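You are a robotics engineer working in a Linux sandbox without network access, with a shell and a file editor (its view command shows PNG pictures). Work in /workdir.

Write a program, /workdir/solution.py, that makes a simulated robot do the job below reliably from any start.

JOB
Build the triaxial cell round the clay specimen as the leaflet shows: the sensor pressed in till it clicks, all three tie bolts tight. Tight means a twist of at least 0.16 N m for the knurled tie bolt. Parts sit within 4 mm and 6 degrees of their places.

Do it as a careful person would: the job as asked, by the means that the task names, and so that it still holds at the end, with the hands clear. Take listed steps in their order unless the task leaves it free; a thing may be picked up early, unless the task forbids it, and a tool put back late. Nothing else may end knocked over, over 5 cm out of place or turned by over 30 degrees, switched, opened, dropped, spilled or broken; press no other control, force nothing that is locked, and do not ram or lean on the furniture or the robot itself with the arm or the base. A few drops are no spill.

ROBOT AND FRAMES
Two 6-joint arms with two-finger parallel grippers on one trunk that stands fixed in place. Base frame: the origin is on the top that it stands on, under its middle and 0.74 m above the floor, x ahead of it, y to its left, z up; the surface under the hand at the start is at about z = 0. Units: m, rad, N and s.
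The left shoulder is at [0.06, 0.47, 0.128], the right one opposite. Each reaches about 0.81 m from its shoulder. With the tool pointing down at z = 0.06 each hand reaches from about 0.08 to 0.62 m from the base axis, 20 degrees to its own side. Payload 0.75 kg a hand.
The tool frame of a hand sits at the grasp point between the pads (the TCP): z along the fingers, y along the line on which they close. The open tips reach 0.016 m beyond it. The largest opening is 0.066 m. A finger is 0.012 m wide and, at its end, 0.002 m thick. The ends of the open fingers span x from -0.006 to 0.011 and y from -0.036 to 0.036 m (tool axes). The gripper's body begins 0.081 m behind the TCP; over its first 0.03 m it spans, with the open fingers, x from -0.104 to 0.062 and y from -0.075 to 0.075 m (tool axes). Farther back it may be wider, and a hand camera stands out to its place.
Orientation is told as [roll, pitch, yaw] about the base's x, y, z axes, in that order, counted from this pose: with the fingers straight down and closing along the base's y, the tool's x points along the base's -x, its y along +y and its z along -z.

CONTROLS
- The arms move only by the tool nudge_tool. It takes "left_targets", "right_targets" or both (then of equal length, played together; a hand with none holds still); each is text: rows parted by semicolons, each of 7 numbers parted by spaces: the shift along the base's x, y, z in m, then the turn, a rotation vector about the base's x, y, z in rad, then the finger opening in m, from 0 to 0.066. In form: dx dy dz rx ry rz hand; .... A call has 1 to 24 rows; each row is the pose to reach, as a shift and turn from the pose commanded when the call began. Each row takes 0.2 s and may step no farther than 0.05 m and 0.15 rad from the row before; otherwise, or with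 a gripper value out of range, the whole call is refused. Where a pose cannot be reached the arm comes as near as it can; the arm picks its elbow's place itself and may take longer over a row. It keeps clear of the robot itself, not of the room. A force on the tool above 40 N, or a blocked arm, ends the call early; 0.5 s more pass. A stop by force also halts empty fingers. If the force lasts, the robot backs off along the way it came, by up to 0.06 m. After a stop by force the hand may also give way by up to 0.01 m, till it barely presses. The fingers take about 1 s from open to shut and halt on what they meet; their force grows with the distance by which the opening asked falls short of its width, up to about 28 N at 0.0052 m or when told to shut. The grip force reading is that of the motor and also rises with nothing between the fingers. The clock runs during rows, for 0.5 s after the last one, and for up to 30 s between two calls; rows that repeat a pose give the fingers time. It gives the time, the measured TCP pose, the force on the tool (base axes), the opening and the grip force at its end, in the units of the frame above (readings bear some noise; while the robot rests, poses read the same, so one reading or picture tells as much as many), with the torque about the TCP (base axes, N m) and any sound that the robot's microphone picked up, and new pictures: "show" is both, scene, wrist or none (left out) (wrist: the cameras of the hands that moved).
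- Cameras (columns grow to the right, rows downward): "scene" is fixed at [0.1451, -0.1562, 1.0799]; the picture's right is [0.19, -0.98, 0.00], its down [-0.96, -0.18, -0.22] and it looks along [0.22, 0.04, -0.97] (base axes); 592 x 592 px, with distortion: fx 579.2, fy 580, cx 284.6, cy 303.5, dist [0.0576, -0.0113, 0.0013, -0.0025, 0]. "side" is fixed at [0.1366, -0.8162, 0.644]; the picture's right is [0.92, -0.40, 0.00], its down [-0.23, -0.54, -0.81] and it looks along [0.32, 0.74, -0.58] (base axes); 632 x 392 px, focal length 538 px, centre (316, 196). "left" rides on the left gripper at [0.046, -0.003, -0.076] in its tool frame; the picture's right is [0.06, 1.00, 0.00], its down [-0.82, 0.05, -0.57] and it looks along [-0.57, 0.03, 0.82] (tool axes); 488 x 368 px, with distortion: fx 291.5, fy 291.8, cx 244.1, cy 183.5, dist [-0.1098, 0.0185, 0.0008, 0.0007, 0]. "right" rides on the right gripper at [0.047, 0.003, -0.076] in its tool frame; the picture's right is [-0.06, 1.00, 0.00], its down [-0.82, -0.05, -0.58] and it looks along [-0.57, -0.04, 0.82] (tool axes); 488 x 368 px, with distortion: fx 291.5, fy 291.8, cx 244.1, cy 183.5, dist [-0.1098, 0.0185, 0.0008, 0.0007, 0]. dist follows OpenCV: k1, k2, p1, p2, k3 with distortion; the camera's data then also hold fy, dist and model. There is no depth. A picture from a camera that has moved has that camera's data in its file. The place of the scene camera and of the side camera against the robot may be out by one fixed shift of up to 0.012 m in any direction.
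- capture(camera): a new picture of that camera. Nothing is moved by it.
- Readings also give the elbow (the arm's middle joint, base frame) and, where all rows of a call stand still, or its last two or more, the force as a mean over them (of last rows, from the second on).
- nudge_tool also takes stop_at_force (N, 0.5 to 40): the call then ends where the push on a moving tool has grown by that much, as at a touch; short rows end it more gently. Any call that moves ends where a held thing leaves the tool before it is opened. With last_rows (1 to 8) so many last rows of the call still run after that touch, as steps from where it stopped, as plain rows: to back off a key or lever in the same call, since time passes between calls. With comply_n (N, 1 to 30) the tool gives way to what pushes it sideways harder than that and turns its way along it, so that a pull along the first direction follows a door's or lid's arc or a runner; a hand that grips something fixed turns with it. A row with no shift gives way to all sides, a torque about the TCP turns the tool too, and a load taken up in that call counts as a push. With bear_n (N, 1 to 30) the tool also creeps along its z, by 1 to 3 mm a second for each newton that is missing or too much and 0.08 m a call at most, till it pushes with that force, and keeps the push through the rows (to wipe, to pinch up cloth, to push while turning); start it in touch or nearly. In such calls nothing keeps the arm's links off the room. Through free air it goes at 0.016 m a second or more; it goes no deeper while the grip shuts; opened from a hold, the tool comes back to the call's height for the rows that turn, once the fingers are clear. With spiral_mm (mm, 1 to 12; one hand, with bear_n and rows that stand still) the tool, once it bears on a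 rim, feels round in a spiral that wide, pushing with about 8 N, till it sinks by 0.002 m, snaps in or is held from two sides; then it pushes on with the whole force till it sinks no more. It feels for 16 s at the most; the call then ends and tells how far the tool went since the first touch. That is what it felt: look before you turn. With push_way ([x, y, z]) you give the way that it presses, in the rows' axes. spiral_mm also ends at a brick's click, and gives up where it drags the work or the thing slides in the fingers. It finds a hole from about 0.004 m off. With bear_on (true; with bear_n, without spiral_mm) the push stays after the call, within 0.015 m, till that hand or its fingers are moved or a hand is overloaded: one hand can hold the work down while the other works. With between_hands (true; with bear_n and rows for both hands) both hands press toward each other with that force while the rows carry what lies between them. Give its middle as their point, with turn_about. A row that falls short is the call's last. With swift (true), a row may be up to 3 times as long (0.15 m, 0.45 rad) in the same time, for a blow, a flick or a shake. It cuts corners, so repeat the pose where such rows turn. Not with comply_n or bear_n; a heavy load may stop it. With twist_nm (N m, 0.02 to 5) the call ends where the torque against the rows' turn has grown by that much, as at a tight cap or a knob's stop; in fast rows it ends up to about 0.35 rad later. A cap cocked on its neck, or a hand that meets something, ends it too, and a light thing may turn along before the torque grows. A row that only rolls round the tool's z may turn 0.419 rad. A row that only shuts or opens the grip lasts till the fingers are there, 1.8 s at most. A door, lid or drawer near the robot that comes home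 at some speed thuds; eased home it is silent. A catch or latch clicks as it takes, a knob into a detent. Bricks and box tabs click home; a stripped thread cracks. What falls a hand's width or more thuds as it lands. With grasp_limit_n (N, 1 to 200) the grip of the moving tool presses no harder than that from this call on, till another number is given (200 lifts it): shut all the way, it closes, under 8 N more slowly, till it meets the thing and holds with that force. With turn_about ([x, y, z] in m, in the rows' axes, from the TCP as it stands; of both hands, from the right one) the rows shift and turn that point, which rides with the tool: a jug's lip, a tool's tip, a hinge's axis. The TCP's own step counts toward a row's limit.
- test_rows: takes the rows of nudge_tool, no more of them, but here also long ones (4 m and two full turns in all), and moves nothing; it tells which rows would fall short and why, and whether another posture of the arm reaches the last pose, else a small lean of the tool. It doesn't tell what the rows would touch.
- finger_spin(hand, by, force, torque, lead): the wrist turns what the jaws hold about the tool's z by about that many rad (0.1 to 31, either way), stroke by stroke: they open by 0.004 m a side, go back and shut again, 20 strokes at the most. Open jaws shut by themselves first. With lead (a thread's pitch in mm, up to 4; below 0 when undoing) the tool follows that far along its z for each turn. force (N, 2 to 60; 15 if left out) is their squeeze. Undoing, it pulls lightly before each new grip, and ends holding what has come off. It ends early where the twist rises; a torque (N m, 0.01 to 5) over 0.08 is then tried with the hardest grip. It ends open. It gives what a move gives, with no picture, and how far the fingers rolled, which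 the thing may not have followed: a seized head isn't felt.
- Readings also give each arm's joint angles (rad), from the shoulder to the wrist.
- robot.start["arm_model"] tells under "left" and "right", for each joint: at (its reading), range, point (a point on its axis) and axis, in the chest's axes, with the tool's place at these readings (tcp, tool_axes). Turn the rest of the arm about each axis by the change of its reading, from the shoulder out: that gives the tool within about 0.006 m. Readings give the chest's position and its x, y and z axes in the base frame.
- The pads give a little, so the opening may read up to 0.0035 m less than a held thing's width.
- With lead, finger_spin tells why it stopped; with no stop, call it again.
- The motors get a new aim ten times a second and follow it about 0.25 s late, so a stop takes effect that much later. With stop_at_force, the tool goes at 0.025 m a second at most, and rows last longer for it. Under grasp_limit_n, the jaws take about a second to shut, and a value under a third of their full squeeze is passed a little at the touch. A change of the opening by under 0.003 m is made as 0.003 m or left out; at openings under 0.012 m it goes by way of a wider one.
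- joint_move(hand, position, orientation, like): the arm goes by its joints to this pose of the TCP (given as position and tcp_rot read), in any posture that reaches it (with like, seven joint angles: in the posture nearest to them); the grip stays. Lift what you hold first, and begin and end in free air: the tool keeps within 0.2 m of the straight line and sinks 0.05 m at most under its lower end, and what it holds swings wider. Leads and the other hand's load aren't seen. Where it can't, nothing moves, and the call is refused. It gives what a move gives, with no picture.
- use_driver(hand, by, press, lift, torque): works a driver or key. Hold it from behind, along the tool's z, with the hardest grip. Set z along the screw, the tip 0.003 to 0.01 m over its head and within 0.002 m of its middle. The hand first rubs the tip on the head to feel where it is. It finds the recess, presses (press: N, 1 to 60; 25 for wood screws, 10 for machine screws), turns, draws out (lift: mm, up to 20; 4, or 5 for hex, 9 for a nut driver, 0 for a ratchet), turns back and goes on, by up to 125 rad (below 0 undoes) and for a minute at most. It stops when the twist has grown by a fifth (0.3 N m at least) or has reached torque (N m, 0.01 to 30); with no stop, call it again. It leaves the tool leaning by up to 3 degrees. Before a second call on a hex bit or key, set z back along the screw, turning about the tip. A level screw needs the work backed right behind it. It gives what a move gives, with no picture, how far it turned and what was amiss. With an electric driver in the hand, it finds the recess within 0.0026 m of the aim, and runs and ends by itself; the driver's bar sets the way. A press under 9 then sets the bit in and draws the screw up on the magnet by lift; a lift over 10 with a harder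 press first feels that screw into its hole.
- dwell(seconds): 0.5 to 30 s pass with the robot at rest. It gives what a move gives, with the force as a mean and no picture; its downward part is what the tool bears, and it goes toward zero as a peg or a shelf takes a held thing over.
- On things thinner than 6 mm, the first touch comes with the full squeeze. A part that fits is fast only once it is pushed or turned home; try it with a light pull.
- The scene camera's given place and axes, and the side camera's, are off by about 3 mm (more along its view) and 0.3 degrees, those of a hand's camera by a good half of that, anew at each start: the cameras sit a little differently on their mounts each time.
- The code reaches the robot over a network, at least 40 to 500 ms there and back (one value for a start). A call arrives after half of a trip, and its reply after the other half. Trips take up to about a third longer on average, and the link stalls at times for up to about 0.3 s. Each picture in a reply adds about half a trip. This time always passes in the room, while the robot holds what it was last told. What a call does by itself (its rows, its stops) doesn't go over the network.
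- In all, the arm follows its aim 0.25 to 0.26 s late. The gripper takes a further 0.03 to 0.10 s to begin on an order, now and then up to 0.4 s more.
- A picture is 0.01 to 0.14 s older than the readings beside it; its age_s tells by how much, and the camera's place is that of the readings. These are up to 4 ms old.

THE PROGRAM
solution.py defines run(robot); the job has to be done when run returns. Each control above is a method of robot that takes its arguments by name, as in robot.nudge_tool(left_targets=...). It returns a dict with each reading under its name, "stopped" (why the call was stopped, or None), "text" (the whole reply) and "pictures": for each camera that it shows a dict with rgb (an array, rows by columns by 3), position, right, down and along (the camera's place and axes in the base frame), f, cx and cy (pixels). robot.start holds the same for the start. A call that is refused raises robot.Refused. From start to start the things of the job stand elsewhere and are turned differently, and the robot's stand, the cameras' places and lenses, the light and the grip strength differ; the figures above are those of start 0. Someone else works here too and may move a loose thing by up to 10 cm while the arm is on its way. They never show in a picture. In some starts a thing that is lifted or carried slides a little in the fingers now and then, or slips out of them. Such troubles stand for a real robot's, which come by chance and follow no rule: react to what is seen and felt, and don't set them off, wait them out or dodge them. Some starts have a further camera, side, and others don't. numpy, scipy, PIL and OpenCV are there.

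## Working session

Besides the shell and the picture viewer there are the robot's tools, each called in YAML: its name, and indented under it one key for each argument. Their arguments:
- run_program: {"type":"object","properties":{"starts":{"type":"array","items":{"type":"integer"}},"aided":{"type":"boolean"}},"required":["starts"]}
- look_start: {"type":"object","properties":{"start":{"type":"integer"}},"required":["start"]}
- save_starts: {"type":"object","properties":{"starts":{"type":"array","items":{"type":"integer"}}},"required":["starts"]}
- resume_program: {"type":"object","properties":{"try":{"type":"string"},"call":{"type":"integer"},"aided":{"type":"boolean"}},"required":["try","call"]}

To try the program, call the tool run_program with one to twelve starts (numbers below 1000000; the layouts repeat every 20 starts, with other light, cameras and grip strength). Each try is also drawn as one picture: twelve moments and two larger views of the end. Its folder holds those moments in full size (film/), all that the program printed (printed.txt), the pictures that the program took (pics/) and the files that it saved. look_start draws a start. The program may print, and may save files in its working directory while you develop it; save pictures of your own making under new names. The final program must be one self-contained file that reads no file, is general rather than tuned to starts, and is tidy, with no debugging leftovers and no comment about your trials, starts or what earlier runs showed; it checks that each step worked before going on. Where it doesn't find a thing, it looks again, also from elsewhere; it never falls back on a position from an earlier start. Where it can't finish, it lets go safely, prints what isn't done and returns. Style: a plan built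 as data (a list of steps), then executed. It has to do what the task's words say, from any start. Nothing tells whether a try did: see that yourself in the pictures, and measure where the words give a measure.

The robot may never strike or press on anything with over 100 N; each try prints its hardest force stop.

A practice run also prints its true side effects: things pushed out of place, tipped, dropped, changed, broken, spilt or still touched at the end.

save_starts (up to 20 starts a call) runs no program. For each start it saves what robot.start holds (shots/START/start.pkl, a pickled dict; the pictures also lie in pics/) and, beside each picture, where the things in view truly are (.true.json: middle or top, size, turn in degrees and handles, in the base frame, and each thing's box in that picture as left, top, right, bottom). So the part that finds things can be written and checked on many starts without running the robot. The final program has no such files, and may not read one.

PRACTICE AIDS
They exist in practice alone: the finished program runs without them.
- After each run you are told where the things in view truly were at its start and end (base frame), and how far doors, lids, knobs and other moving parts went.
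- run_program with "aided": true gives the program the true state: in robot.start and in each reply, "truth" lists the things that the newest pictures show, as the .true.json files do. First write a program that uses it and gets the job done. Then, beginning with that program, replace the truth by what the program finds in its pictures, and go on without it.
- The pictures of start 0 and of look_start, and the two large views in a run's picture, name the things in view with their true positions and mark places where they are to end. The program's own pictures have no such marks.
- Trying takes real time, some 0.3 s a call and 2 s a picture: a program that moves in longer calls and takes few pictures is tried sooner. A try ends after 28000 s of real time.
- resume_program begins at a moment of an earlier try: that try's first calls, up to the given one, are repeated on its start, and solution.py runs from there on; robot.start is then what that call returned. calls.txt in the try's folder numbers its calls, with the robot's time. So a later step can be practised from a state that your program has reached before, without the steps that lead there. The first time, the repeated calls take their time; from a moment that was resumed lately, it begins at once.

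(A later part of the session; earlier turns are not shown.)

```bash
cd /workdir && cat src/e_eyes.py
```

```text
# ---------------------------------------------------------------- following and finding the parts

TABLE_LOW, TABLE_HIGH = np.array([-0.06, -0.62]), np.array([0.78, 0.58])
SCENERY = ('rack', 'leaflet')
FAINT = ('tube', 'ram')
LEEWAY = scatter(spread(1.0, 8))
# How a part moves between the pads: from one look to the next, when it is lifted or pressed, and when it slides.
CREEP = spread([0.2, 0.05, 0.2], [1, 1.5, 1])
GIVE = spread([0.3, 0.15, 0.3], [8, 12, 8])
SLIDE = spread([4, 0, 4], [0, 70, 0])
# How a part that stands may be moved by the work on it or on top of it.
SHOVE = spread([0.6, 0.6, 0], [0, 0, 8])
DRAG = spread([1.8, 1.8, 0], 0)


def table_grid(step, low=TABLE_LOW, high=TABLE_HIGH):
    x, y = np.meshgrid(*(np.arange(first, last, step) for first, last in zip(low, high)))
    return np.c_[x.ravel(), y.ravel(), np.zeros(x.size)]


def lying_frame(shape):
    """A turned part at rest on its side, with its axis along x."""
    ends = np.array([(height, part.radius) for part in shape.drums for height in (part.low, part.high)])
    middle = (ends[:, 0].min() + ends[:, 0].max()) / 2
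    slopes = np.linspace(-0.12, 0.12, 49)[:, None]
    heights = (ends[:, 1] * np.cos(slopes) - (ends[:, 0] - middle) * np.sin(slopes)).max(1)
    return rigid(turn(Y, np.pi / 2 - slopes[heights.argmin(), 0]), heights.min() * Z) @ shift(-middle * Z)


def resting_frames(shape, lying):
    """The ways in which a shape may rest, each with its first spot over the origin."""
    rest = lying_frame(shape) if lying else np.eye(4)
    rest = shift(-carry(rest, shape.spots[0].point)[0] * (X + Y)) @ rest
    sector = 2 * np.pi / (1 if lying else shape.symmetry or 360)
    return rigid(turn(Z, np.arange(0, sector - 1e-3, np.radians(10 if lying else 4)))) @ rest


def resting_spread(pose, millimetres, milliradians, tipping=1.0):
    """The doubt in a resting part's pose, in its own axes: along the table and about the vertical, little else."""
    upward = np.abs(pose[2, :3])
    return spread(millimetres * (1 - upward ** 2) + 0.15, milliradians * upward ** 2 + tipping)


def is_surprise(fit, guess, cov):
    """Whether a fit lies farther from a guess than the doubt in both explains."""
    pull = fit.weight @ log6(inv(guess) @ fit.frame) + fit.pull
    weight = fit.weight + inv(LEEWAY) / 100
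    return pull @ np.linalg.solve(weight + weight @ cov @ weight, pull) > 30


class Eyes:
    """Takes pictures and puts what they show into the filter."""

    def __init__(self, world, arms):
        self.world, self.arms = world, arms
        self.table_colour, self.missed = {}, Counter()

    def view(self, camera):
        world, view = self.world, View(camera, self.arms.picture(camera))
        view.angles = world.angles.get(camera)
        inward = inv(world.camera(camera))
        for hand in HANDS:
            links = robot_links(hand, world.tool(hand), world.opening[hand], np.arange(16, -72, -4))
            for centres, radii in links[:2] if hand == camera else links:
                view.block_out(carry(inward, centres), radii, 6 if hand == camera else 3)
        grid = table_grid(0.012, (0.05, -0.55), (0.55, 0.45))
        rays = carry(inward, grid)
        rays = rays[view.shows(rays) & (norm(rays, axis=1) < 2.2 * world.camera(camera)[2, 3])]
        rays = rays[~self.screens(view).hide(rays, np.zeros(3), 8 * MM)]
        if len(rays) > 40:
            self.table_colour[camera] = np.median(view.at(view.colours, view.project(rays)), axis=0)
        view.table = self.table_colour.setdefault(camera, np.median(view.colours, axis=(0, 1)))
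        return view

    def screens(self, view, but=None):
        inward = inv(self.world.camera(view.camera))
        return Solids([(FIXTURES, inward)] + [(shape, inward @ self.world.pose(name))
                                              for name, shape in self.world.shape.items() if name != but])

    def take_in(self, view, name, fit):
        def miss_and_slope():
            frame, slope = self.world.seen_from(view.camera, name)
            return log6(inv(frame) @ fit.frame), slope
        self.world.update(miss_and_slope, fit.weight, fit.pull)

    def best_fit(self, view, name, guess, cov):
        """Fits a part near a guess. The camera of the hand that holds it also looks whether it has slid."""
        world = self.world
        fitter = Fitter(view, world.shape[name], self.screens(view, name))
        fit = fitter.fit(guess, cov + LEEWAY)
        if fit and fit.support < 0.7 and world.holder[name] == view.camera:
            slid = fitter.fit(guess, cov + LEEWAY + scatter(SLIDE, world.pads(name)))
            if slid and slid.count > 40 and slid.support > max(fit.support + 0.2, 0.62):
                return slid
        return fit

    def track(self, view, name):
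        """Refines a part from a picture. Says True if it is there, False if it is not, None if it cannot be told."""
        world, holder = self.world, self.world.holder[name]
        guess, slope = world.seen_from(view.camera, name)
        cov = slope @ world.cov @ slope.T
        fit = view.resolves(guess[:3, 3]) and self.best_fit(view, name, guess, cov)
        if not fit:
            return None
        if fit.support < (0.4 if world.shape[name] is FALLEN_RAM else 0.5 if fit.colour > 0.15 or holder else 0.7):
            return False
        if fit.colour < 0.15 and fit.count < 60 and not (holder in HANDS and fit.support > 0.8):
            return None
        if is_surprise(fit, guess, cov):
            if fit.support < (0.8 if name in FAINT else 0.62) or fit.count < 30 or holder == 'base':
                return False
            if holder:
                moved = GIVE + SLIDE * (holder == view.camera)
                if is_surprise(fit, guess, cov + scatter(moved, world.pads(name))):
                    return False
                world.loosen(name, moved, world.pads(name))
            elif name == 'base' and view.camera in HANDS:
                world.loosen((view.camera, 'slack'), 2 * SLACK)
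                world.loosen(name, SHOVE)
            else:
                world.loosen(name, np.abs(log6(inv(guess) @ fit.frame)))
        self.take_in(view, name, fit)
        return True

    def track_covered(self, view, name):
        """Refines a stone that has a part on top. Only a flat view shows its sides and its lower rim."""
        guess, slope = self.world.seen_from(view.camera, name)
        eye = inv(guess)[:3, 3]
        if eye[2] < 0.66 * norm(eye):
            fitter = Fitter(view, COVERED_STONE, self.screens(view, name), -2.5 * MM)
            fit = fitter.fit(guess, slope @ self.world.cov @ slope.T + LEEWAY / 10)
            if fit and fit.support > 0.72:
                self.take_in(view, name, fit)

    def check_slots(self, view):
        """The rim of the head plate fits however it is turned, so its slots are searched for by themselves."""
        world = self.world
        angle = Fitter(view, HEAD, self.screens(view, 'head')).better_turn(world.seen_from(view.camera, 'head')[0])
        if angle:
            world.value['head'] = world.value['head'] @ rigid(turn(Z, angle))
            world.loosen('head', spread(0, [0, 0, 15]))
            self.track(view, 'head')

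    def look(self, camera):
        """A picture, and for each known part whether it was seen in its place."""
        view = self.view(camera)
        known = [name for name in SHAPES if name in self.world.shape and name not in SCENERY]
        view.seen = {name: self.track(view, name) for name in known}
        for name, seen in view.seen.items():
            self.missed[name] = 0 if seen else self.missed[name] + (seen is False)
        riders = [seen for name, seen in view.seen.items() if self.world.holder[name] == 'base']
        if riders.count(True) > riders.count(False) + 1:
            self.missed['base'] = 0        # glare may hide the base, but what stands on it tells that it is there
        if view.seen.get('head') and camera in HANDS:
            self.check_slots(view)
        return view

    def free_cells(self, name, cells):
        """Those places on the table or the rack's plate where a loose part could rest."""
        world = self.world
        if 'leaflet' in world.shape and name != 'leaflet':
            x, y, _ = carry(inv(world.pose('leaflet')), cells).T
            cells = cells[(y < -0.005) | (np.abs(x) > 0.215 + 0.2 * y)]
        if 'rack' in world.shape:
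            on_rack = Solids([(RACK, world.pose('rack'))]).distance(cells + 4 * MM * Z) < 6 * MM
            cells = np.vstack([cells, cells[on_rack] + RACK_TOP * MM * Z])
        return cells[world.solids([name]).distance(cells + 12 * MM * Z, 0.02) > 6 * MM]

    def likely_poses(self, view, name, lying, near=None, most=15):
        """The resting poses at which the spots of a part best have their colours."""
        shape, inward = guise(name, lying), inv(self.world.camera(view.camera))
        rests, step = resting_frames(shape, lying), 3 * MM
        if name == 'leaflet':
            rests, step = rests[rests[:, 0, 1] > 0.5], 9 * MM       # it is large, and it faces the robot
        offsets = carry(rests, np.array([spot.point for spot in shape.spots]))
        cells = table_grid(step) if near is None else table_grid(step, near[:2] - 0.14, near[:2] + 0.14)
        cells = self.free_cells(name, cells)
        points = carry(inward, cells + offsets[0, 0])
        first = view.likeness(shape.spots[0].colour, view.project(points)) * view.shows(points) * view.resolves(points)
        likely, kept = np.flatnonzero(first > 0.25), []
        for batch in np.array_split(likely, len(likely) * len(rests) // 100000 + 1):
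            cell, rest = np.repeat(batch, len(rests)), np.tile(np.arange(len(rests)), len(batch))
            lost = 1 - first[cell]
            for k, spot in enumerate(shape.spots[1:], 1):
                points = carry(inward, cells[cell] + offsets[rest, k])
                lost = lost + np.where(view.shows(points), 1 - view.likeness(spot.colour, view.project(points)), 0.5)
                keep = lost < 0.55 * k + 1
                cell, rest, lost = cell[keep], rest[keep], lost[keep]
            keep = np.argsort(lost)[:5000]
            kept.append((cell[keep], rest[keep], lost[keep]))
        cell, rest, lost = map(np.concatenate, zip(*kept))
        poses = []
        while len(cell) and len(poses) < most:
            best = lost.argmin()
            poses.append((1 - lost[best] / len(shape.spots), shift(cells[cell[best]]) @ rests[rest[best]]))
            keep = norm(cells[cell] - cells[cell[best]], axis=1) > 4 * step
            cell, rest, lost = cell[keep], rest[keep], lost[keep]
        return poses

    def recall(self, views):
        """Goes through pictures, setting the arm back in the filter to where it was for each."""
        now = dict(self.world.angles)
        for view in views:
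            if view.camera in HANDS:
                self.world.note_angles(view.camera, view.angles)
            yield view
        for hand in HANDS:
            self.world.note_angles(hand, now[hand])

    def evidence(self, view, name, pose):
        """How much a picture speaks for a part resting about there, or against it; and the pose that fits."""
        eye = self.world.camera(view.camera)
        doubt = resting_spread(pose, 9 if name == 'leaflet' else 3, 50) + spread(3 * eye[2, 3], 3)
        fitter = Fitter(view, guise(name, is_lying(pose)), self.screens(view, name))
        fit = fitter.fit(inv(eye) @ pose, np.diag(doubt ** 2))
        if fit is None or not view.resolves(fit.frame[:3, 3]):
            return 0, pose
        foot = carry(eye @ fit.frame @ inv(pose), pose[:3, 3])[0]
        foot = eye[:3, 3] + (foot - eye[:3, 3]) * (pose[2, 3] - eye[2, 3]) / (foot[2] - eye[2, 3])
        return (fit.support * np.sqrt(fit.colour) - 0.45) * min(1, fit.count / 25), rigid(pose[:3, :3], foot)

    def find(self, name, views, ways, hints=()):
        """Looks for a part, upright or lying as the ways allow, and enters it anew if the pictures agree on a place."""
        candidates, poses, near = [], [], hints[0][:3, 3] if hints else None
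        for view in self.recall(views):
            guesses = [guess for lying in ways for guess in self.likely_poses(view, name, lying, near)]
            for likeness, pose in guesses + [(1, hint) for hint in hints]:
                evidence, pose = self.evidence(view, name, pose)
                candidates.append((likeness * (evidence + 0.45), pose))
        for _, pose in sorted(candidates, key=lambda candidate: -candidate[0]):
            if len(poses) < 12 and all(norm((pose - other)[:3, 3]) > 7 * MM for other in poses):
                poses.append(pose)
        sums = np.sum([[self.evidence(view, name, pose)[0] for pose in poses] for view in self.recall(views)], axis=0)
        if not poses or sums.max() < 0.1:
            return False
        pose = poses[sums.argmax()]
        turning = 100 if SHAPES[name].symmetry or is_lying(pose) else 0
        doubt = resting_spread(pose, 12 if len(views) == 1 else 4, turning)
        self.world.add(name, guise(name, is_lying(pose)), pose, doubt)
        if is_lying(pose) and self.world.solids([name]).distance(carry(pose, skin(SHAPES[name]))).min() < 3 * MM:
            for end in axis_ends(SHAPES[name]):        # it may be propped up on what it touches
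                self.world.loosen(name, spread(0, [0, 110, 0]), shift(end))
        self.missed[name] = 0
        return any([self.track(view, name) for view in self.recall(views)]) or self.world.forget(name)
```

```bash
cd /workdir && cat src/h_job.py
```

```text
# ---------------------------------------------------------------- the plan

# The seat is given in the frame of what the part is on; the approach lists the offsets through which it comes in.
Step = namedtuple('Step', 'work part on seat approach')


def plan():
    """The steps of the leaflet. All three bolts are started before the first is made tight."""
    def step(work, part, seat, approach=(), on='base'):
        return Step(work, part, on, shift(seat * MM), np.reshape(approach, (-1, 3)) * MM)

    bolts = [(f'bolt {k + 1}', insert, level(bearing(insert))) for k, insert in enumerate(INSERTS)]
    return [step('press in', 'sensor', PORT + 18 * Z, [26 * Z, 17 * Z]),
            step('stack', 'stone 1', PEDESTAL_TOP * Z, [18 * Z, 8 * Z]),
            step('stack', 'clay', 50 * Z, [18 * Z, 8 * Z]),
            step('stack', 'stone 2', 120 * Z, [18 * Z, 8 * Z]),
            step('stack', 'cap', 128 * Z, [18 * Z, 8 * Z]),
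            step('fit', 'tube', GASKET_TOP * Z, [134 * Z, 60 * Z, 13 * Z]),
            step('fit', 'head', 150 * Z, [22 * Z, 13 * Z]),
            *[step('start', bolt, insert - 4 * Z, [out * outward + 11 * Z for out in (24, 17, 8, 0)])
              for bolt, insert, outward in bolts],
            *[step('tighten', bolt, insert - 10 * Z) for bolt, insert, _ in bolts],
            step('fit', 'ram', -6 * Z, [60 * Z, 49 * Z], on='head')]


# ---------------------------------------------------------------- getting about and searching

# Where each hand looks at first: the point (mirrored for the right hand), the heading and the tilt in degrees.
SURVEY = [('base', 0, 10), ('base', 50, -10), ('base', -50, 0), ((0.48, 0.12), 0, 0), ((0.52, 0.38), 20, 0),
          ((0.28, 0.42), 80, -15), ((0.16, 0.24), -70, -15), ((0.15, 0.05), -20, -10)]
SURVEY_HEIGHT = 0.23


class Rover:
    """Takes the arms about the table, and keeps track of where the parts are."""

    def __init__(self, robot):
        self.world = World(robot.start)
        self.arms, self.planner = Arms(robot, self.world), Planner(self.world)
        self.eyes = Eyes(self.world, self.arms)

    def travel(self, hand, route):
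        stopped = self.arms.drive(hand, route)
        if stopped:
            raise Trouble(f'the {hand} arm was stopped on its way: {stopped}')

    def park(self, hand):
        goal = from_polar(hand, [0.6 * np.sign(SHOULDER[hand][1]), 0.24, 0.3, 0, 0, 0])
        if gap(self.world.tool(hand), goal)[0] > 0.02:
            self.go(hand, goal, may_park=False)

    def go(self, hand, goal, may_park=True):
        """Goes to a frame by a clear way. If there is none the other arm leaves, and a narrower way will do."""
        try:
            route = self.planner.route(hand, goal)
        except Trouble:
            if may_park:
                self.park(OTHER[hand])
                return self.go(hand, goal, may_park=False)
            route = self.planner.route(hand, goal, 0.4 * WAY_MARGIN)
        self.travel(hand, route)

    def make_room(self, hand, tools):
        """Sends the other arm away if this one would come near it at these frames."""
        (centres, radii), (others, sizes) = self.planner.balls(hand, tools), self.planner.balls(OTHER[hand])
        if (cdist(centres, others) - radii[:, None] - sizes).min() < ARM_MARGIN + WAY_MARGIN:
            self.park(OTHER[hand])

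    def lend_eye(self, hand, target, tools):
        """Has the other hand watch a point from the side. Gives the cameras to use.

        It keeps clear of these frames of the working arm, and of that arm's way back from the last one.
        """
        helper, planner = OTHER[hand], self.planner
        tools = np.vstack([tools[-1] @ shift(np.outer([-1, -0.5], STAND_OFF * Z)), tools])
        busy = planner.balls(hand, np.vstack([tools, self.world.tool(hand)[None]]))
        options = planner.viewpoints(helper, target, (0.15, 0.19, 0.24, 0.3, 0.37))
        sights = (options @ self.world.value[helper, 'lens'])[:, :3, 3] - target
        own = (tools[-1] @ self.world.value[hand, 'lens'])[:3, 3] - target
        alike = (sights @ own / norm(sights, axis=1) / norm(own)) ** 2
        rays = target + np.linspace(0.2, 1, 9)[:, None, None] * sights
        room = (cdist(rays.reshape(-1, 3), busy[0]) - busy[1]).min(1).reshape(9, len(sights))
        screened = (room.min(0) < 12 * MM) + 0.7 * (self.world.solids().distance(rays).min(0) < 5 * MM)
        far_from_now = joint_length(self.world.angles_for(helper, options) - self.world.angles[helper])
        costs = (5 * norm(sights, axis=1) + 1.5 * alike + 2 * screened + 0.7 * far_from_now
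                 + 1.5 * np.abs(sights[:, 2] / norm(sights, axis=1) - 0.5))
        with suppress(Trouble):
            self.travel(helper, planner.route(helper, planner.first_clear(helper, options, costs, busy)))
            return [hand, helper]
        self.make_room(hand, tools)
        return [hand]

    def look_at(self, hand, target, heading, tilt, distances=(0.3, 0.36, 0.42)):
        """A picture of a point from high up, as nearly with that heading and tilt as can be; None if out of reach."""
        tools = self.planner.viewpoints(hand, target, distances, SURVEY_HEIGHT)
        _, _, height, headings, tilts, _ = to_polar(hand, tools).T
        costs = np.abs(headings - np.radians(heading)) + 2 * np.abs(tilts - np.radians(tilt)) + 4 * height
        with suppress(Trouble):
            self.go(hand, self.planner.first_clear(hand, tools, costs, None))
            return self.eyes.look(hand)

    def find(self, name, views, ways, hints=()):
        """Finds a part in pictures; with the rack come the bolts that stand in it."""
        if self.eyes.find(name, views, ways, hints) and name == 'rack':
            for k, socket in enumerate(BOLT_SOCKETS):
                pose = self.world.pose('rack') @ shift(np.r_[socket, RACK_TOP] * MM)
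                self.world.add(f'bolt {k + 1}', BOLT, pose, spread([4, 4, 0.3], [5, 5, 0]))
                for view in self.eyes.recall(views):
                    self.eyes.track(view, f'bolt {k + 1}')

    def search(self, name, views, ways, hints=()):
        """Looks for a part from one place after another, first round the hints, till a close look bears a find out."""
        places = list(table_grid(0.2, (0.13, -0.45), (0.6, 0.4)))
        if hints:
            near = hints[0][:3, 3] * (X + Y)
            places = [near, near] + sorted(places, key=lambda place: norm(place - near))
        for attempt, place in enumerate(places):
            if name not in self.world.shape:
                self.find(name, views, ways, hints if attempt < 4 else ())
            found = name in self.world.shape
            place = carry(self.world.pose(name), SHAPES[name].spots[0].point)[0] if found else place
            hand = min(HANDS, key=lambda hand: norm(place - SHOULDER[hand]))
            view = self.look_at(hand, place, (0, 60, -60)[attempt % 3], -10, (0.24, 0.3, 0.36))
            if view:
                views.append(view)
                if found and self.eyes.evidence(view, name, self.world.pose(name))[0] > 0.05:
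                    return
            self.world.forget(name)
        raise Trouble(f'the {name} is nowhere to be seen')

    def survey(self):
        """Finds all parts, and learns the errors of both arms from what their cameras show."""
        world = self.world
        for hand in HANDS:
            self.arms.anchor(hand)
            self.park(hand)
        views = [self.eyes.view('scene')]
        wanted = ['leaflet'] + [name for name in SHAPES if name != 'leaflet' and SHAPES[name] is not BOLT]
        for name in wanted:
            if name not in FAINT:
                self.find(name, views, [name == 'sensor'])
        if 'base' not in world.shape:
            self.search('base', views, [False])
        for hand in HANDS:
            side = np.sign(SHOULDER[hand][1])
            for point, heading, tilt in SURVEY:
                target = world.pose('base')[:3, 3] if point == 'base' else np.array([point[0], side * point[1], 0.02])
                views += filter(None, [self.look_at(hand, target, side * heading, tilt)])
        for name in wanted:
            if name not in world.shape:
                self.find(name, views, [name == 'sensor'])
        for name in wanted[1:]:
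            votes = [self.eyes.evidence(view, name, world.pose(name))[0]
                     for view in self.eyes.recall(views) if name in world.shape]
            if sum(votes) < 0.8 and not (name == 'rack' and votes):
                self.search(name, views, [name == 'sensor'])

    def find_again(self, name, hints=()):
        """For a part that is not where it was thought to be."""
        hints = [self.world.pose(name), *hints]
        self.world.forget(name)
        ways = [False, True] if name.split()[0] in LONG_PARTS else [False]
        self.search(name, [self.eyes.look('scene')], ways, hints)
        self.world.loosen(name, resting_spread(self.world.pose(name), 2.5, 40))

    def check_table(self):
        """Finds those loose parts again that have gone missing from the pictures."""
        self.eyes.look('scene')
        for name in SHAPES:
            loose = name not in SCENERY and not self.world.holder[name]
            if loose and (name not in self.world.shape or self.eyes.missed[name] > 2):
                self.find_again(name)


# ---------------------------------------------------------------- the job

ATTEMPTS = 6
OFF_SEAT = 2.7 * MM
# How far past its seat a part is aimed, and how far aside and above it may then seem to be. A seat that centres the
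# part allows more aside. A part of the stack is let go just over its seat, since a push would drag those below it.
Landing = namedtuple('Landing', 'beyond aside proud')
LANDINGS = {work: Landing(*np.array(millimetres) * MM) for work, millimetres in {
    'stack': (-1.3, 1.3, 3.5), 'fit': (1.5, 5, 1.2), 'press in': (1.5, 3.5, 4), 'start': (1.5, 5, 1.5),
    'put down': (1.5, 5, 2)}.items()}
TABLE_APPROACH = np.outer([LIFT, LIFT - 4 * MM], Z)
THREAD_LEAD = 1 * MM / (2 * np.pi)
FREE_TURN, FULL_TURN, MOST_TURN = 34, 40, 62       # rad; a started bolt has about six turns to go
START_TURN, SHORT_STROKE, PROOF_TURN = 2.5, 0.75, 3.5


class Job(Rover):
    """Carries the steps out. Seats are passed on as functions, since each picture refines them."""

    def __init__(self, robot):
        super().__init__(robot)
        self.busy, self.width = None, 0        # the hand that is round a part, and the part's width there
        self.origin = {}                       # where each part was taken from
        self.fast = set()                      # the parts that no longer come out of their seats
        self.turned = Counter()                # how far each bolt has been turned
        self.stacked, self.rebuilt = [], 0     # the steps whose parts are on the stack; how often it was taken down
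        self.works = {'stack': self.stack, 'take off': self.take_off, 'fit': self.fit, 'press in': self.press_in,
                      'start': self.start, 'tighten': self.tighten}

    # ---- taking and letting go

    def holds(self):
        return abs(self.world.opening[self.busy] - self.width) < 4 * MM

    def see(self, name, cameras):
        """Looks with these cameras; says whether one of them shows the part."""
        return any([self.eyes.look(camera).seen[name] for camera in cameras])

    def see_held(self, name, cameras, moved=CREEP):
        """Measures how a part sits in the hand."""
        if not self.holds():
            raise Trouble(f'the {name} has left the hand')
        self.world.loosen(name, moved, self.world.pads(name))
        self.see(name, cameras)

    def is_fast(self, name):
        """Whether a held part is fast in its seat: the sensor once it has clicked, a bolt if it stays at a pull."""
        world, arms, hand = self.world, self.arms, self.busy
        if SHAPES[name] is SENSOR and ('snap' in arms.heard or 'click' in arms.heard):
            self.fast.add(name)
        threads = carry(world.pose('base'), (INSERTS - 7 * Z) * MM)
        if SHAPES[name] is BOLT and norm(threads - world.pose(name)[:3, 3], axis=1).min() < 12 * MM:
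            before = world.tool(hand)
            arms.line(hand, shift(7 * MM * Z) @ before, 0.003, free=False)
            if self.holds() and (world.tool(hand) - before)[2, 3] < 3.5 * MM:
                self.fast.add(name)
                arms.line(hand, before, 0.003, free=False)
        return name in self.fast

    def reach_for(self, name, choice):
        """Brings the open fingers round a part, looking on the way."""
        world, arms, hand, shape = self.world, self.arms, choice.hand, SHAPES[name]
        above_part = axis_ends(shape)[1, 2] - shape.grip.height + 14 * MM

        def backed_off(distance):
            return world.pose(name) @ choice.grasp @ shift(-distance * Z)

        self.make_room(hand, np.array([backed_off(0), backed_off(STAND_OFF), shift(LIFT * Z) @ backed_off(0)]))
        self.planner.tried[hand].append(backed_off(0))
        arms.jaws[hand] = choice.opening
        self.go(hand, backed_off(STAND_OFF))
        self.busy, self.width, expected = hand, choice.width, world.pose(name)
        for distance, then in ((STAND_OFF, above_part), (above_part, 0), (0, None)):
            if self.eyes.look(hand).seen[name] is False or gap(expected, world.pose(name))[0] > 12 * MM:
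                raise Trouble(f'the {name} is not where it was')
            if distance < STAND_OFF:
                arms.settle(hand, backed_off(distance), 1.2 * MM, free=distance > 0)
            if then is not None and arms.line(hand, backed_off(then), free=then > 0):
                raise Trouble(f'the hand was stopped on its way to the {name}')

    def shut(self, name):
        self.arms.grip(self.busy, 0, grasp_limit_n=SHAPES[name].grip.squeeze)
        if not self.holds():
            raise Trouble(f'the fingers have missed the {name}')

    def take(self, step, choice):
        name, hand = step.part, choice.hand
        self.reach_for(name, choice)
        self.shut(name)
        if name not in self.origin or not self.is_near_seat(step):
            self.origin[name] = self.world.pose(name)
        self.world.grasp(name, hand)
        if self.is_near_seat(step):
            self.back_out(step)
        else:
            self.arms.line(hand, shift(LIFT * Z) @ self.world.tool(hand), free=False)
        self.see_held(name, [hand], GIVE)

    def withdraw(self):
        """Draws the open hand back along its fingers, as far as the arm gets."""
        hand, self.busy = self.busy, None
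        tools = self.world.tool(hand) @ shift(-np.linspace(0, STAND_OFF, 15)[:, None] * Z)
        self.arms.line(hand, tools[np.cumprod(self.planner.ease(hand, tools[1:]) > -0.02).sum()])
        self.arms.jaws[hand] = WIDE_OPEN

    def let_go(self, name):
        self.world.hand_over(name, None)
        self.arms.grip(self.busy, release_opening(SHAPES[name]))
        self.world.loosen(name, spread(0.7, [12, 12, 5]))
< truncated lines 286-295 >
...2]))
            seat = seat @ exp6(np.r_[0 * Z, np.cross(Z, way / norm(way))])
        return seat

    def approach(self, step):
        return step.approach @ self.world.pose(step.on)[:3, :3].T

    def misses(self, name, pose):
        """How far the lower and the upper end of a part are from where a pose has them."""
        ends = axis_ends(SHAPES[name])
        return carry(self.world.pose(name), ends) - carry(pose, ends)

    def is_near_seat(self, step):
        ways = np.vstack([self.approach(step), 0 * Z])
        return norm(self.misses(step.part, self.seat(step))[0] - ways, axis=1).min() < 40 * MM

    def tool_for(self, name, pose):
        return pose @ inv(self.world.value[name])

    def hover(self, name, seat, way, cameras, within=1.2 * MM):
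        """Holds a part at an offset from its seat, correcting by what the cameras show."""
        for _ in range(3):
            ends = carry(self.world.value[name], axis_ends(SHAPES[name]))
            self.arms.settle(self.busy, self.tool_for(name, shift(way) @ seat()), within, ends)
            self.see_held(name, cameras)
            miss = stray(self.misses(name, shift(way) @ seat()))
            if miss < 1.2 * within:
                return
        if miss > 3.5 * MM:
            raise Trouble(f'the {name} cannot be held true to its seat')

    def bring(self, name, seat, approach, turning=0):
        """Carries a held part through the offsets of its approach. Gives the cameras that watch it there."""
        arc = self.planner.swing(self.busy, name, seat(), inv(self.world.value[name]), turning)
        tools = self.tool_for(name, np.vstack([shift(approach) @ seat(), seat() @ sweep(arc)]))
        cameras = self.lend_eye(self.busy, seat()[:3, 3] + approach[0, 2] / 2.5 * Z, tools)
        above = shift(12 * MM * Z) @ tools[0]
        self.go(self.busy, above if self.planner.ease(self.busy, above) > 0.02 else tools[0])
        self.see_held(name, cameras)
        for k, way in enumerate(approach):
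            if self.eyes.missed['base'] > 2:
                raise Trouble('the base is not where it was')
            self.hover(name, seat, way, cameras, (1.2 if k else 2.5) * MM)
        return cameras

    def lower(self, name, seat, hover, cameras, work):
        """Lowers a part till it stands on its seat. If it lands beside it, it is lifted and aimed against that miss."""
        (beyond, aside, proud), aim = LANDINGS[work], np.zeros(3)
        for attempt in range(8):
            above = self.misses(name, seat())[:, 2].min()
            for height in [*np.arange(above - 14 * MM, 4 * MM, -14 * MM), -beyond]:
                self.arms.line(self.busy, self.tool_for(name, shift(aim + height * Z) @ seat()), 0.005, free=False)
                if self.misses(name, seat())[:, 2].min() > height + 6 * MM:
                    break
            self.see_held(name, cameras)
            misses, eased_by = self.misses(name, seat()), 0.15 * MM * attempt
            above, twisted = misses[:, 2].min(), abs(log6(inv(seat()) @ self.world.pose(name))[5])
            centred = norm(misses[0, :2]) < aside + eased_by and twisted * BOLT_CIRCLE < 1.4 + eased_by / MM
            if centred and above < proud + 0.3 * beyond:
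                return
            if centred and above < proud + 4 * MM and beyond < 4 * MM:
                beyond = min(beyond + above - proud / 2, 5 * MM)
                continue
            if self.is_fast(name):
                return
            rise = hover[2] - self.misses(name, seat())[:, 2].min()
            self.arms.line(self.busy, shift(rise * Z) @ self.world.tool(self.busy), free=False)
            aim -= np.clip(misses[0] * (X + Y), -3 * MM, 3 * MM) / (attempt + 2.5)
            self.hover(name, seat, aim + hover, cameras)
            beyond = LANDINGS[work].beyond
        raise Trouble(f'the {name} does not go down on its seat')

    def back_out(self, step):
        """Takes a held part back through the offsets of its approach."""
        if self.is_fast(step.part):
            self.let_go(step.part)
            raise Trouble(f'the {step.part} is already fast in its seat')
        ways = np.vstack([self.approach(step), 0 * Z])
        now = self.misses(step.part, self.seat(step))[0]
        start = self.world.tool(self.busy)
        nearest = norm(ways - now, axis=1).argmin()
        for way in ways[:min(nearest + 1, len(ways) - 1)][::-1]:
            self.arms.line(self.busy, shift(way - ways[nearest] + (ways[nearest] - now) * Z) @ start, 0.007, free=False)

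    def put_down(self, name, spot):
        """Sets a held part down away from the cell."""
        with suppress(Trouble):
            spot = spot @ self.planner.best_turn(name, spot, TABLE_APPROACH, 0)
        cameras = self.bring(name, lambda: spot, TABLE_APPROACH)
        self.lower(name, lambda: spot, TABLE_APPROACH[-1], cameras, 'put down')
        self.let_go(name)
        self.see(name, cameras)

    def move_aside(self, step, turning=0):
        """Moves a part to a free place on the table from which it can be taken to its seat."""
        name = step.part
        endings = self.planner.endings(name, self.world.pose(name), self.seat(step), self.approach(step), turning)
        choice, spot = self.planner.stopover(name, endings)
        self.take(step, choice)
        self.put_down(name, spot)

    def fetch(self, step, turning=0):
        """Takes a part, by way of the table if no one grasp will do, and holds it over its seat."""
        name, planner, world = step.part, self.planner, self.world
        task = self.seat(step), self.approach(step), turning
        for stopovers in range(2 * (not world.in_hand(name))):
            choice = planner.choose(name, world.pose(name), planner.endings(name, world.pose(name), *task))
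            if choice.cost < np.inf:
                self.take(step, choice)
                break
            if stopovers:
                raise Trouble(f'no hand can bring the {name} to its place')
            self.move_aside(step, turning)
        turned = planner.best_turn(name, *task)

        def seat():
            return self.seat(step) @ turned

        return seat, self.bring(name, seat, *task[1:])

    # ---- the kinds of work

    def fit(self, step):
        """Stands a part on its seat. Gives the cameras that watch it there."""
        name, world = step.part, self.world
        seat, cameras = self.fetch(step)
        self.lower(name, seat, step.approach[-1], cameras, step.work)
        self.let_go(name)
        if step.work == 'stack':
            world.value[name] = shift(-self.misses(name, seat())[0] * Z) @ world.pose(name)
            for below in self.stacked[-1:]:
                world.loosen(below.part, DRAG)
        if not self.see(name, cameras):
            raise Trouble(f'the {name} is not to be seen on its seat')
        if norm(self.misses(name, seat())[0]) > OFF_SEAT or gap(seat(), world.pose(name))[1] > 0.07:
            raise Trouble(f'the {name} does not sit true')
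        world.hand_over(name, 'base')
        return cameras

    def stack(self, step):
        """Puts a part on the stack, and looks whether the one under it has kept its place."""
        cameras = self.fit(step)
        if self.stacked and SHAPES[self.stacked[-1].part] is STONE:
            self.eyes.track_covered(self.eyes.look(cameras[-1]), self.stacked[-1].part)
        self.stacked.append(step)

    def take_off(self, step):
        """Clears a part off the stack, to get at one below it."""
        if self.world.in_hand(step.part):
            self.put_down(step.part, self.origin[step.part])
        elif self.is_near_seat(step):
            self.move_aside(step)

    def press_in(self, step):
        """Presses the sensor into its port, harder each time, till it clicks."""
        name, forces = step.part, [15, 19, 23]
        if name not in self.fast:
            seat, cameras = self.fetch(step)
            self.lower(name, seat, step.approach[-1], cameras, step.work)
            while not self.is_fast(name):
                if not forces:
                    raise Trouble(f'the {name} has not clicked')
                self.arms.push(self.busy, -forces.pop(0) * Z, self.world.pose(name)[:3, 3])
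                self.world.loosen('base', SHOVE)
                self.see_held(name, cameras, GIVE)
            self.let_go(name)
            self.see(name, cameras)
        self.world.hand_over(name, 'base')

    def pin(self, step):
        """A bolt whose thread has caught stands on the axis of its insert."""
        world = self.world
        height = (inv(world.pose('base')) @ world.pose(step.part))[2, 3]
        on_axis = shift(step.seat[:3, 3] * (X + Y) + height * Z)
        world.add(step.part, BOLT, on_axis, spread([0.3, 0.3, 2], [2, 2, 0]), 'base')
        world.loosen('base', SHOVE)
        world.loosen('head', spread([0.5, 0.5, 0.1], [2, 2, 15]))

    def start(self, step):
        """Puts a bolt in and turns it till its thread has caught, which a light pull tells."""
        name, world, arms = step.part, self.world, self.arms
        if name in self.fast:
            return self.pin(step)
        seat, cameras = self.fetch(step, START_TURN)
        hand = self.busy
        for _ in range(3):
            self.lower(name, seat, step.approach[-1], cameras, step.work)
            axis, grasp = seat(), inv(seat()) @ world.tool(hand)
            angle = self.planner.swing(hand, name, axis, grasp, START_TURN)
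            arms.circle(hand, shift(-2 * MM * Z) @ axis, grasp, -angle, free=False)
            caught = self.is_fast(name)
            if caught:
                self.pin(step)
                arms.grip(hand, release_opening(BOLT))
            arms.circle(hand, shift(3 * MM * Z) @ axis, rigid(turn(Z, -angle)) @ grasp, angle, free=caught)
            if caught:
                self.withdraw()
                if self.see(name, cameras):
                    return
                self.fast.remove(name)
                raise Trouble(f'the {name} does not stand in its insert')
            self.see_held(name, cameras)
        raise Trouble(f'the thread of the {name} does not catch')

    def stroke(self, name, grasp, angle):
        """Grips a bolt, turns it, lets go and swings back. Gives the angle that the hand went through."""
        world, arms, hand = self.world, self.arms, self.busy
        arms.settle(hand, world.pose(name) @ grasp, 1.2 * MM)
        self.shut(name)
        axis = world.pose(name)
        arms.circle(hand, axis, grasp, -angle, free=False)
        strayed = norm((world.tool(hand) @ inv(grasp) - axis)[:2, 3])
        arms.grip(hand, release_opening(BOLT))
        made = angle / 2 - wrap(bearing((inv(axis) @ world.tool(hand))[:3, 1]) - bearing(grasp[:3, 1]) + angle / 2)
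        arms.circle(hand, axis, rigid(turn(Z, -made)) @ grasp, made, 0.021)
        world.loosen(name, spread([0, 0, 0.2 + 0.15 * made], 0))
        world.loosen('base', SHOVE * max(1, strayed / (2 * MM)))
        return made

    def tighten(self, step):
        """Runs a bolt down in long strokes and ends with short ones, since long slipping would drag the base.

        It is tight once it is down and sinks no more: the fingers then slip, which takes about twice the twist asked.
        """
        name, world, history = step.part, self.world, []
        self.pin(step)
        choice, arc = self.planner.choose_for_turning(name, self.seat(step))
        tools = world.pose(name) @ sweep(arc) @ choice.grasp
        cameras = self.lend_eye(choice.hand, carry(world.pose(name), BOLT.grip.floor * Z)[0], tools)
        self.reach_for(name, choice)
        while self.turned[name] < MOST_TURN:
            angle = min(arc, max(FREE_TURN - self.turned[name], SHORT_STROKE))
            made = self.stroke(name, choice.grasp, angle)
            self.turned[name] += made
            if made < 0.15 or not self.see(name, cameras):
                raise Trouble(f'the {name} cannot be followed on its way down')
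            height = self.misses(name, self.seat(step))[0, 2]
            history.append((self.turned[name], height))
            earlier = [before for turned, before in history if turned < self.turned[name] - PROOF_TURN]
            at_rest = earlier and earlier[-1] - height < 0.4 * THREAD_LEAD * PROOF_TURN
            if at_rest and self.turned[name] > FULL_TURN and height < 4 * MM:
                return self.withdraw()
        raise Trouble(f'the {name} does not get tight')

    # ---- trying again

    def recover(self, step, put_back):
        """After trouble, gets the hand clear. A part that is still held is backed out, and put back if asked."""
        name, world, hand = step.part, self.world, self.busy
        if world.in_hand(name) and self.holds():
            if self.is_near_seat(step):
                self.back_out(step)
            if put_back:
                self.put_down(name, self.origin[name])
            return
        if world.in_hand(name):
            world.add(name, SHAPES[name], shift(world.pose(name)[:3, 3] * (X + Y)), SHOVE)
        if hand:
            self.arms.grip(hand, release_opening(SHAPES[name]))
            self.withdraw()
        if step.work != 'tighten':
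            self.find_again(name, [self.origin.get(name, world.pose(name)), self.seat(step)])

    def repairs(self):
        """If a part of the stack has been dragged off its seat, the steps that take it down to there and rebuild it."""
        for k, step in enumerate(self.stacked):
            if norm(self.misses(step.part, self.seat(step))[0, :2]) > OFF_SEAT + 0.2 * MM * self.rebuilt:
                print(f'the {step.part} has been dragged off its seat')
                self.stacked, again, self.rebuilt = self.stacked[:k], self.stacked[k:], self.rebuilt + 1
                for later in again:
                    self.world.loosen(later.part, DRAG)
                return [later._replace(work='take off') for later in again[:0:-1]] + again
        return []

    def carry_out(self, step):
        """Says whether the step could be done. If not, the hands end empty."""
        for attempt in range(ATTEMPTS):
            try:
                if attempt:
                    self.recover(step, put_back=attempt % 2 == 0)
                self.check_table()
                self.works[step.work](step)
                return True
            except Trouble as trouble:
                print(f'{step.work} {step.part}: {trouble}')
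        with suppress(Trouble):
            self.recover(step, put_back=True)
        return False


def run(robot):
    job, steps = Job(robot), plan()
    try:
        job.survey()
        while steps and job.rebuilt <= ATTEMPTS and job.carry_out(steps[0]):
            steps[:1] = job.repairs() if steps[0].work == 'stack' else []
        for hand in HANDS:
            job.park(hand)
    except Trouble as trouble:
        print(trouble)
    print('Not done: ' + ', '.join(f'{step.work} {step.part}' for step in steps) if steps else 'The cell is built.')
```

```bash
cd /workdir && cat src/b_shapes.py && grep -n "others" src/*.py && sed -n 280,300p src/h_job.py
```

```text
# ---------------------------------------------------------------- the shapes of the parts (given in mm)

Drum = namedtuple('Drum', 'x y low high radius edges')      # edges: top rim, bottom rim, sides, gleam
Spot = namedtuple('Spot', 'point colour')
# Upright, the fingertips have to stay above the floor. Lying, a part may also be taken at other heights and widths.
# The squeeze and the weight are in N.
Grip = namedtuple('Grip', 'height floor width squeeze weight others', defaults=[()])
Shape = namedtuple('Shape', 'drums spots lines blocks grip symmetry', defaults=((), (), None, None))


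def drum(low, high, radius, edges='', at=(0, 0)):
    return Drum(at[0] * MM, at[1] * MM, low * MM, high * MM, radius * MM, edges)


def spots(colour, *points):
    return [Spot(np.array(point) * MM, colour) for point in points]


def ring(radius, height, count, phase=0.0):
    return radius * level(phase + np.arange(count) * 2 * np.pi / count) + height * Z


def lines(*corners):
    return [np.array(pair) * MM for pair in zip(corners, corners[1:])]


def block(low, high, frame=np.eye(4)):
    return frame @ shift(np.add(low, high) * MM / 2), np.subtract(high, low) * MM / 2


HARDEST = 200
BOLT_CIRCLE, INSERT_TOP, PORT = 46, 34, np.array([0, -110, 36])
BOLT_TURNS = turn(Z, np.arange(3) * 2 * np.pi / 3)
INSERTS, SLOTS = BOLT_TURNS @ [0, BOLT_CIRCLE, INSERT_TOP], BOLT_TURNS @ [0, BOLT_CIRCLE, 12]
PEDESTAL_TOP, GASKET_TOP, RACK_TOP = 42, 24, 8
BOLT_SOCKETS, EMPTY_SOCKETS = [(-80, 0), (0, 0), (80, 0)], [(-42, -84), (42, -84)]
LEAFLET_FACE = rigid(turn(X, np.radians(-30)), 3 * MM * Z)

BASE = Shape(
    drums=[drum(0, 22.6, 75, 't'), drum(22.6, 24, 73.5), drum(24, 24, 30.4, 't'), drum(24, 28.8, 25.5, 't'),
           drum(29, PEDESTAL_TOP, 17.2, 't'), drum(24, 36, 10.9, 't', PORT), drum(36, 36, 6.7, 't', PORT)]
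    + [part for at in INSERTS for part in (drum(24, 34, 9, 't', at), drum(34, 34, 5.2, 't', at))],
    lines=lines((-16, -80, 22.8), (-16, -128.5, 22.8), (16, -128.5, 22.8), (16, -80, 22.8)),
    blocks=[block((-16, -129, 0), (16, -70, 24)), block((-106, -16, 0), (106, 16, 30))],
    spots=spots('steel', (0, 0, 42)) + spots('iron', *ring(63, 24, 6), (0, -86, 24))
    + spots('brass', PORT + 8.5 * X, PORT - 8.5 * X, *(INSERTS + 6.5 * X), *(INSERTS - 6.5 * X))
    + spots('-iron', *ring(92, 20, 4, np.pi / 4)),
    symmetry=1)
SENSOR = Shape(
    drums=[drum(-10, 20.4, 11.5, 'tbs'), drum(20.4, 22, 10.1, 't'), drum(22, 29, 6, 'tbs'), drum(29, 30, 5, 't'),
           drum(-17, -10, 12, 'bs'), drum(-29, -17, 4.8, 'bs')],
    spots=spots('yellow', (0, 0, 6), (0, 0, -3), (0, 0, 15)) + spots('steel', (0, 0, -20), (0, 0, -26))
    + spots('black', (0, 0, 27)),
    grip=Grip(6 * MM, -18 * MM, 23 * MM, HARDEST, 0.5, np.array([(16, 23), (-4, 23), (-14.5, 24), (-26.5, 10)]) * MM))
STONE = Shape(
    drums=[drum(0, 8, 17.5, 'tb')],
    spots=spots('stone', (0, 0, 8), *ring(12, 8, 5)) + spots('-stone', *ring(27, 4, 8)),
    grip=Grip(4 * MM, 0, 35 * MM, HARDEST, 0.2))
COVERED_STONE = STONE._replace(drums=[drum(0, 8, 17.5, 'bs')])
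CLAY = Shape(
    drums=[drum(0, 69, 17.5, 'bs'), drum(69, 69.7, 17.1, 't')],
    spots=spots('clay', (0, 0, 35), (0, 0, 8), *ring(12, 66, 4), *ring(12, 12, 4, np.pi / 4)),
    grip=Grip(52 * MM, 0, 35 * MM, 4, 1.0))
CAP = Shape(
    drums=[drum(0, 14.8, 17.5, 'b'), drum(14.8, 15.5, 17.4, 't'), drum(16, 16, 6.35, 't')],
    spots=spots('steel', (0, 0, 16)) + spots('black', *ring(12, 16, 6)) + spots('-black', *ring(32, 8, 6)),
    grip=Grip(10 * MM, 0, 35 * MM, HARDEST, 0.2))
TUBE = Shape(
    drums=[drum(0, 132, 30, 'tbs')],
    spots=spots('glass', (0, 0, 66), *ring(24, 125, 6), *ring(24, 10, 6), *ring(24, 66, 6)),
    grip=Grip(112 * MM, 0, 60 * MM, HARDEST, 0.8))
HEAD = Shape(
    drums=[drum(6, 18, 57, 'tb'), drum(0, 6, 25.5), drum(18, 36, 14, 't'), drum(36, 36, 6.7, 't')],
    lines=[line @ rotation.T for rotation in BOLT_TURNS
           for line in lines((-3.5, 56, 18), (-3.5, 42.6, 18), (3.5, 42.6, 18), (3.5, 56, 18))],
    spots=spots('-red', (0, 0, 36)) + spots('red', *ring(48, 18, 6)) + spots('brass', *ring(10, 36, 3))
    + spots('-red', *ring(47, 18, 3, np.pi / 2), *ring(53, 18, 3, np.pi / 2)),
    grip=Grip(27 * MM, 19 * MM, 28 * MM, HARDEST, 3.0), symmetry=3)
BOLT = Shape(
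    drums=[drum(172.65, 174, 12.9, 't'), drum(160.7, 172.65, 13.45, 'tbs'), drum(147, 160.7, 4.5),
           drum(144, 147, 7.75, 'b'), drum(0, 144, 3, 'bs')],
    spots=spots('brass', (0, 0, 170), *ring(8, 170, 4)) + spots('shaft', (0, 0, 120), (0, 0, 60)),
    grip=Grip(167 * MM, 155 * MM, 27 * MM, 26, 0.8))
RAM = Shape(
    drums=[drum(61, 74, 9.85, 'tbs'), drum(74, 75, 8.7), drum(0, 61, 4.9, 'bs')],
    spots=spots('steel', (0, 0, 75), *ring(5, 75, 3)) + spots('shaft', (0, 0, 42), (0, 0, 30), (0, 0, 18), (0, 0, 5))
    + spots('-shaft', *ring(13, 25, 6)),
    grip=Grip(68 * MM, 55 * MM, 20 * MM, HARDEST, 0.4))
# From afar the polished ram on its side blends with its shadow, but for a pale stripe that mirrors the room above.
FALLEN_RAM = RAM._replace(
    drums=[part._replace(edges=part.edges.replace('s', 'g')) for part in RAM.drums],
    spots=spots('steel', (-8, 0, 68), *[(-4, 0, z) for z in (54, 38, 22, 6)], (-7, -3, 68), (-7, 3, 68))
    + spots('-steel', *itertools.product([0], (-6, 6), (54, 38, 22, 6))))
RACK = Shape(
    drums=[drum(RACK_TOP, 48, 9, 't', at) for at in BOLT_SOCKETS]
    + [drum(RACK_TOP, 34, 10, '', at) for at in EMPTY_SOCKETS],
    lines=lines((-110, -112, 8), (-110, 28, 8), (110, 28, 8), (110, -112, 8), (-110, -112, 8)),
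    blocks=[block((-110, -112, 0), (110, 28, RACK_TOP))],
    spots=spots('brass', *[(x, 0, 182) for x in (0, -80, 80, -87, 87)], (0, 8, 182), (0, -8, 182))
    + spots('iron', *itertools.product((-100, 0, 100), (-102, -50), [8])),
    symmetry=1)
LEAFLET = Shape(
    drums=[],
    lines=[carry(LEAFLET_FACE, line)
           for line in lines((-210, 0, 0), (210, 0, 0), (210, 0, 297), (-210, 0, 297), (-210, 0, 0))],
    blocks=[block((-210, 0, 0), (210, 5, 300), LEAFLET_FACE), block((-210, 0, 0), (210, 193, 10))],
    spots=[Spot(carry(LEAFLET_FACE, np.array([x, 0, z]) * MM)[0], colour) for colour, x, z in (
        [('paper', x, z) for x in (0, -200, 200, -100, 100) for z in (8, 150, 290)]
        + [('-paper', x, z) for x in (-225, 225) for z in (30, 150, 270)]
        + [('-paper', x, -15) for x in (-150, 0, 150)])],
    symmetry=1)

LONG_PARTS = ('sensor', 'clay', 'tube', 'bolt', 'ram')
SHAPES = {'base': BASE, 'rack': RACK, 'leaflet': LEAFLET, 'head': HEAD, 'clay': CLAY, 'sensor': SENSOR,
          'stone 1': STONE, 'stone 2': STONE, 'cap': CAP, 'tube': TUBE, 'ram': RAM,
          'bolt 1': BOLT, 'bolt 2': BOLT, 'bolt 3': BOLT}


def guise(name, lying):
    """The shape that a part shows when it rests on the table."""
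    return FALLEN_RAM if lying and name == 'ram' else SHAPES[name]


def axis_ends(shape):
    return np.outer([min(part.low for part in shape.drums), max(part.high for part in shape.drums)], Z)


def skin(shape):
    """Points all over the drums of a shape."""
    points = []
    for x, y, low, high, radius, _ in shape.drums:
        for height in np.linspace(low, high, int((high - low) / 0.015) + 2):
            points.append(ring(radius, height, int(radius / 0.003) + 2) + [x, y, 0])
    return np.vstack(points)


# ---------------------------------------------------------------- the shape of the robot

FINGER_SECTIONS = np.array([(16, -6, 6.5, 0, 2), (-10, -14, 11, 3.5, 13), (-32, -22, 16, 6, 23),
                            (-48, -28, 27, 8, 27), (-72, -22, 22, 11, 30)])
HAND_BALLS = [[(x, y, -93, 18) for x in (-14, 14) for y in (-60, -30, 0, 30, 60)],
              [(50, 0, -81, 14), (32, 0, -92, 10)],
              [(-83, -12, -106, 25), (-83, 12, -106, 25), (-48, 0, -118, 18)],
              [(0, -15, -122, 30), (0, 15, -122, 30), (0, 0, -160, 36), (0, 0, -200, 42)]]
FIXTURES = Shape(drums=[drum(0, 50, 48), drum(50, 140, 32), drum(140, 600, 45, at=(-60, 0))]
                 + [part for at in SHOULDER.values()
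                    for part in (drum(0, 150, 105, at=at / MM), drum(150, 185, 80, at=at / MM))], spots=[])


def finger(side, opening, heights):
    """Points round one finger at these places along the tool's axis."""
    x_low, x_high, y_in, y_out = (np.interp(heights, *FINGER_SECTIONS[::-1, [0, k]].T) for k in (1, 2, 3, 4))
    corners = ((x_low, y_in), (x_high, y_in), (x_low, y_out), (x_high, y_out), ((x_low + x_high) / 2, y_out))
    return np.vstack([np.c_[x, side * (y + opening / MM / 2), heights] for x, y in corners]) * MM


def robot_links(hand, tools, opening, heights=(16, 8, -2, -12, -23, -35, -48, -66)):
    """For tool frames, the links of an arm as groups of balls: their centres and radii. The fingers come first."""
    links = []
    for side in (-1, 1):
        points = finger(side, opening, np.array(heights))
        links.append((carry(tools, points), np.zeros(len(points))))
    links += [(carry(tools, np.array(balls)[:, :3] * MM), np.array(balls)[:, 3] * MM) for balls in HAND_BALLS]
    angles = inverse(shift(-SHOULDER[hand]) @ tools)
    elbow = SHOULDER[hand] + turn(Z, angles[..., 0]) @ turn(Y, angles[..., 1]) @ UPPER_ARM
    wrist = tools[..., :3, 3] - HAND_LENGTH * tools[..., :3, 2]
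    for end, shares, radii in ((wrist, np.linspace(0, 0.86, 7), [52, 45, 32, 30, 30, 34, 40]),
                               (SHOULDER[hand], np.linspace(0.13, 0.37, 3), [42, 32, 32])):
        links.append((elbow[..., None, :] + shares[:, None] * (end - elbow)[..., None, :], np.array(radii) * MM))
    return links


class Solids:
    """Drums and blocks in the room, to measure distances to and to cast rays at."""

    def __init__(self, placed):
        frames, halves, self.round = [], [], []
        for shape, pose in placed:
            drums = [(shift([x, y, (low + high) / 2]), (radius, radius, (high - low) / 2))
                     for x, y, low, high, radius, _ in shape.drums if high > low]
            for frame, half in drums + list(shape.blocks):
                frames.append(pose @ frame)
                halves.append(half)
            self.round += [True] * len(drums) + [False] * len(shape.blocks)
        self.inward = inv(np.reshape(frames, (-1, 4, 4)))
        self.halves, self.round = np.reshape(halves, (-1, 3)), np.array(self.round, bool)

    def distance(self, points, far=0.12):
        """From each point to the nearest solid, up to the far limit."""
        flat = points.reshape(-1, 3)
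        nearest = np.full(len(flat), far)
        for inward, half, is_round in zip(self.inward, self.halves, self.round):
            local = flat @ inward[:3, :3].T + inward[:3, 3]
            near = np.flatnonzero((np.abs(local[:, 0]) < half[0] + far) & (np.abs(local[:, 1]) < half[1] + far))
            out = np.abs(local[near]) - half
            if is_round:
                out = np.c_[np.hypot(local[near, 0], local[near, 1]) - half[0], out[:, 2]]
            nearest[near] = np.minimum(nearest[near], norm(np.maximum(out, 0), axis=1) + np.minimum(out.max(1), 0))
        return nearest.reshape(points.shape[:-1])

    def hide(self, points, eye, grown):
        """Which points have a drum, grown by that much, between them and the eye."""
        inward, halves = self.inward[self.round], self.halves[self.round] + grown
        start = carry(inward, points)
        ray = carry(inward, eye[None]) - start + 1e-9
        ends = (np.array([-1, 1])[:, None, None] * halves[:, 2:] - start[..., 2]) / ray[..., 2]
        first, last = np.maximum(ends.min(0), 0), np.minimum(ends.max(0), 1)
        closest = np.clip(-(start * ray)[..., :2].sum(-1) / (ray[..., :2] ** 2).sum(-1), first, last)
        return ((first < last) & (norm((start + closest[..., None] * ray)[..., :2], axis=-1) < halves[:, :1])).any(0)
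src/b_shapes.py:9:Grip = namedtuple('Grip', 'height floor width squeeze weight others', defaults=[()])
src/f_planner.py:143:            heights = np.array([[grip.height]] + [[height] for height, _ in grip.others])
src/f_planner.py:203:        widths = [grip.width] + [width for _, width in grip.others]
src/h_job.py:67:        (centres, radii), (others, sizes) = self.planner.balls(hand, tools), self.planner.balls(OTHER[hand])
src/h_job.py:68:        if (cdist(centres, others) - radii[:, None] - sizes).min() < ARM_MARGIN + WAY_MARGIN:
        self.arms.jaws[hand] = WIDE_OPEN

    def let_go(self, name):
        self.world.hand_over(name, None)
        self.arms.grip(self.busy, release_opening(SHAPES[name]))
        self.world.loosen(name, spread(0.7, [12, 12, 5]))
        self.world.loosen('base', SHOVE / 3)
        self.withdraw()

    # ---- bringing a part to a seat

    def seat(self, step):
        """Where a part is to go. A bolt comes in lined up with its slot in the head plate."""
        seat = self.world.pose(step.on) @ step.seat
        if step.work == 'start':
            way = min(carry(inv(seat) @ self.world.pose('head'), SLOTS * MM), key=lambda way: norm(way[:2]))
            seat = seat @ exp6(np.r_[0 * Z, np.cross(Z, way / norm(way))])
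        return seat

    def approach(self, step):
        return step.approach @ self.world.pose(step.on)[:3, :3].T
```

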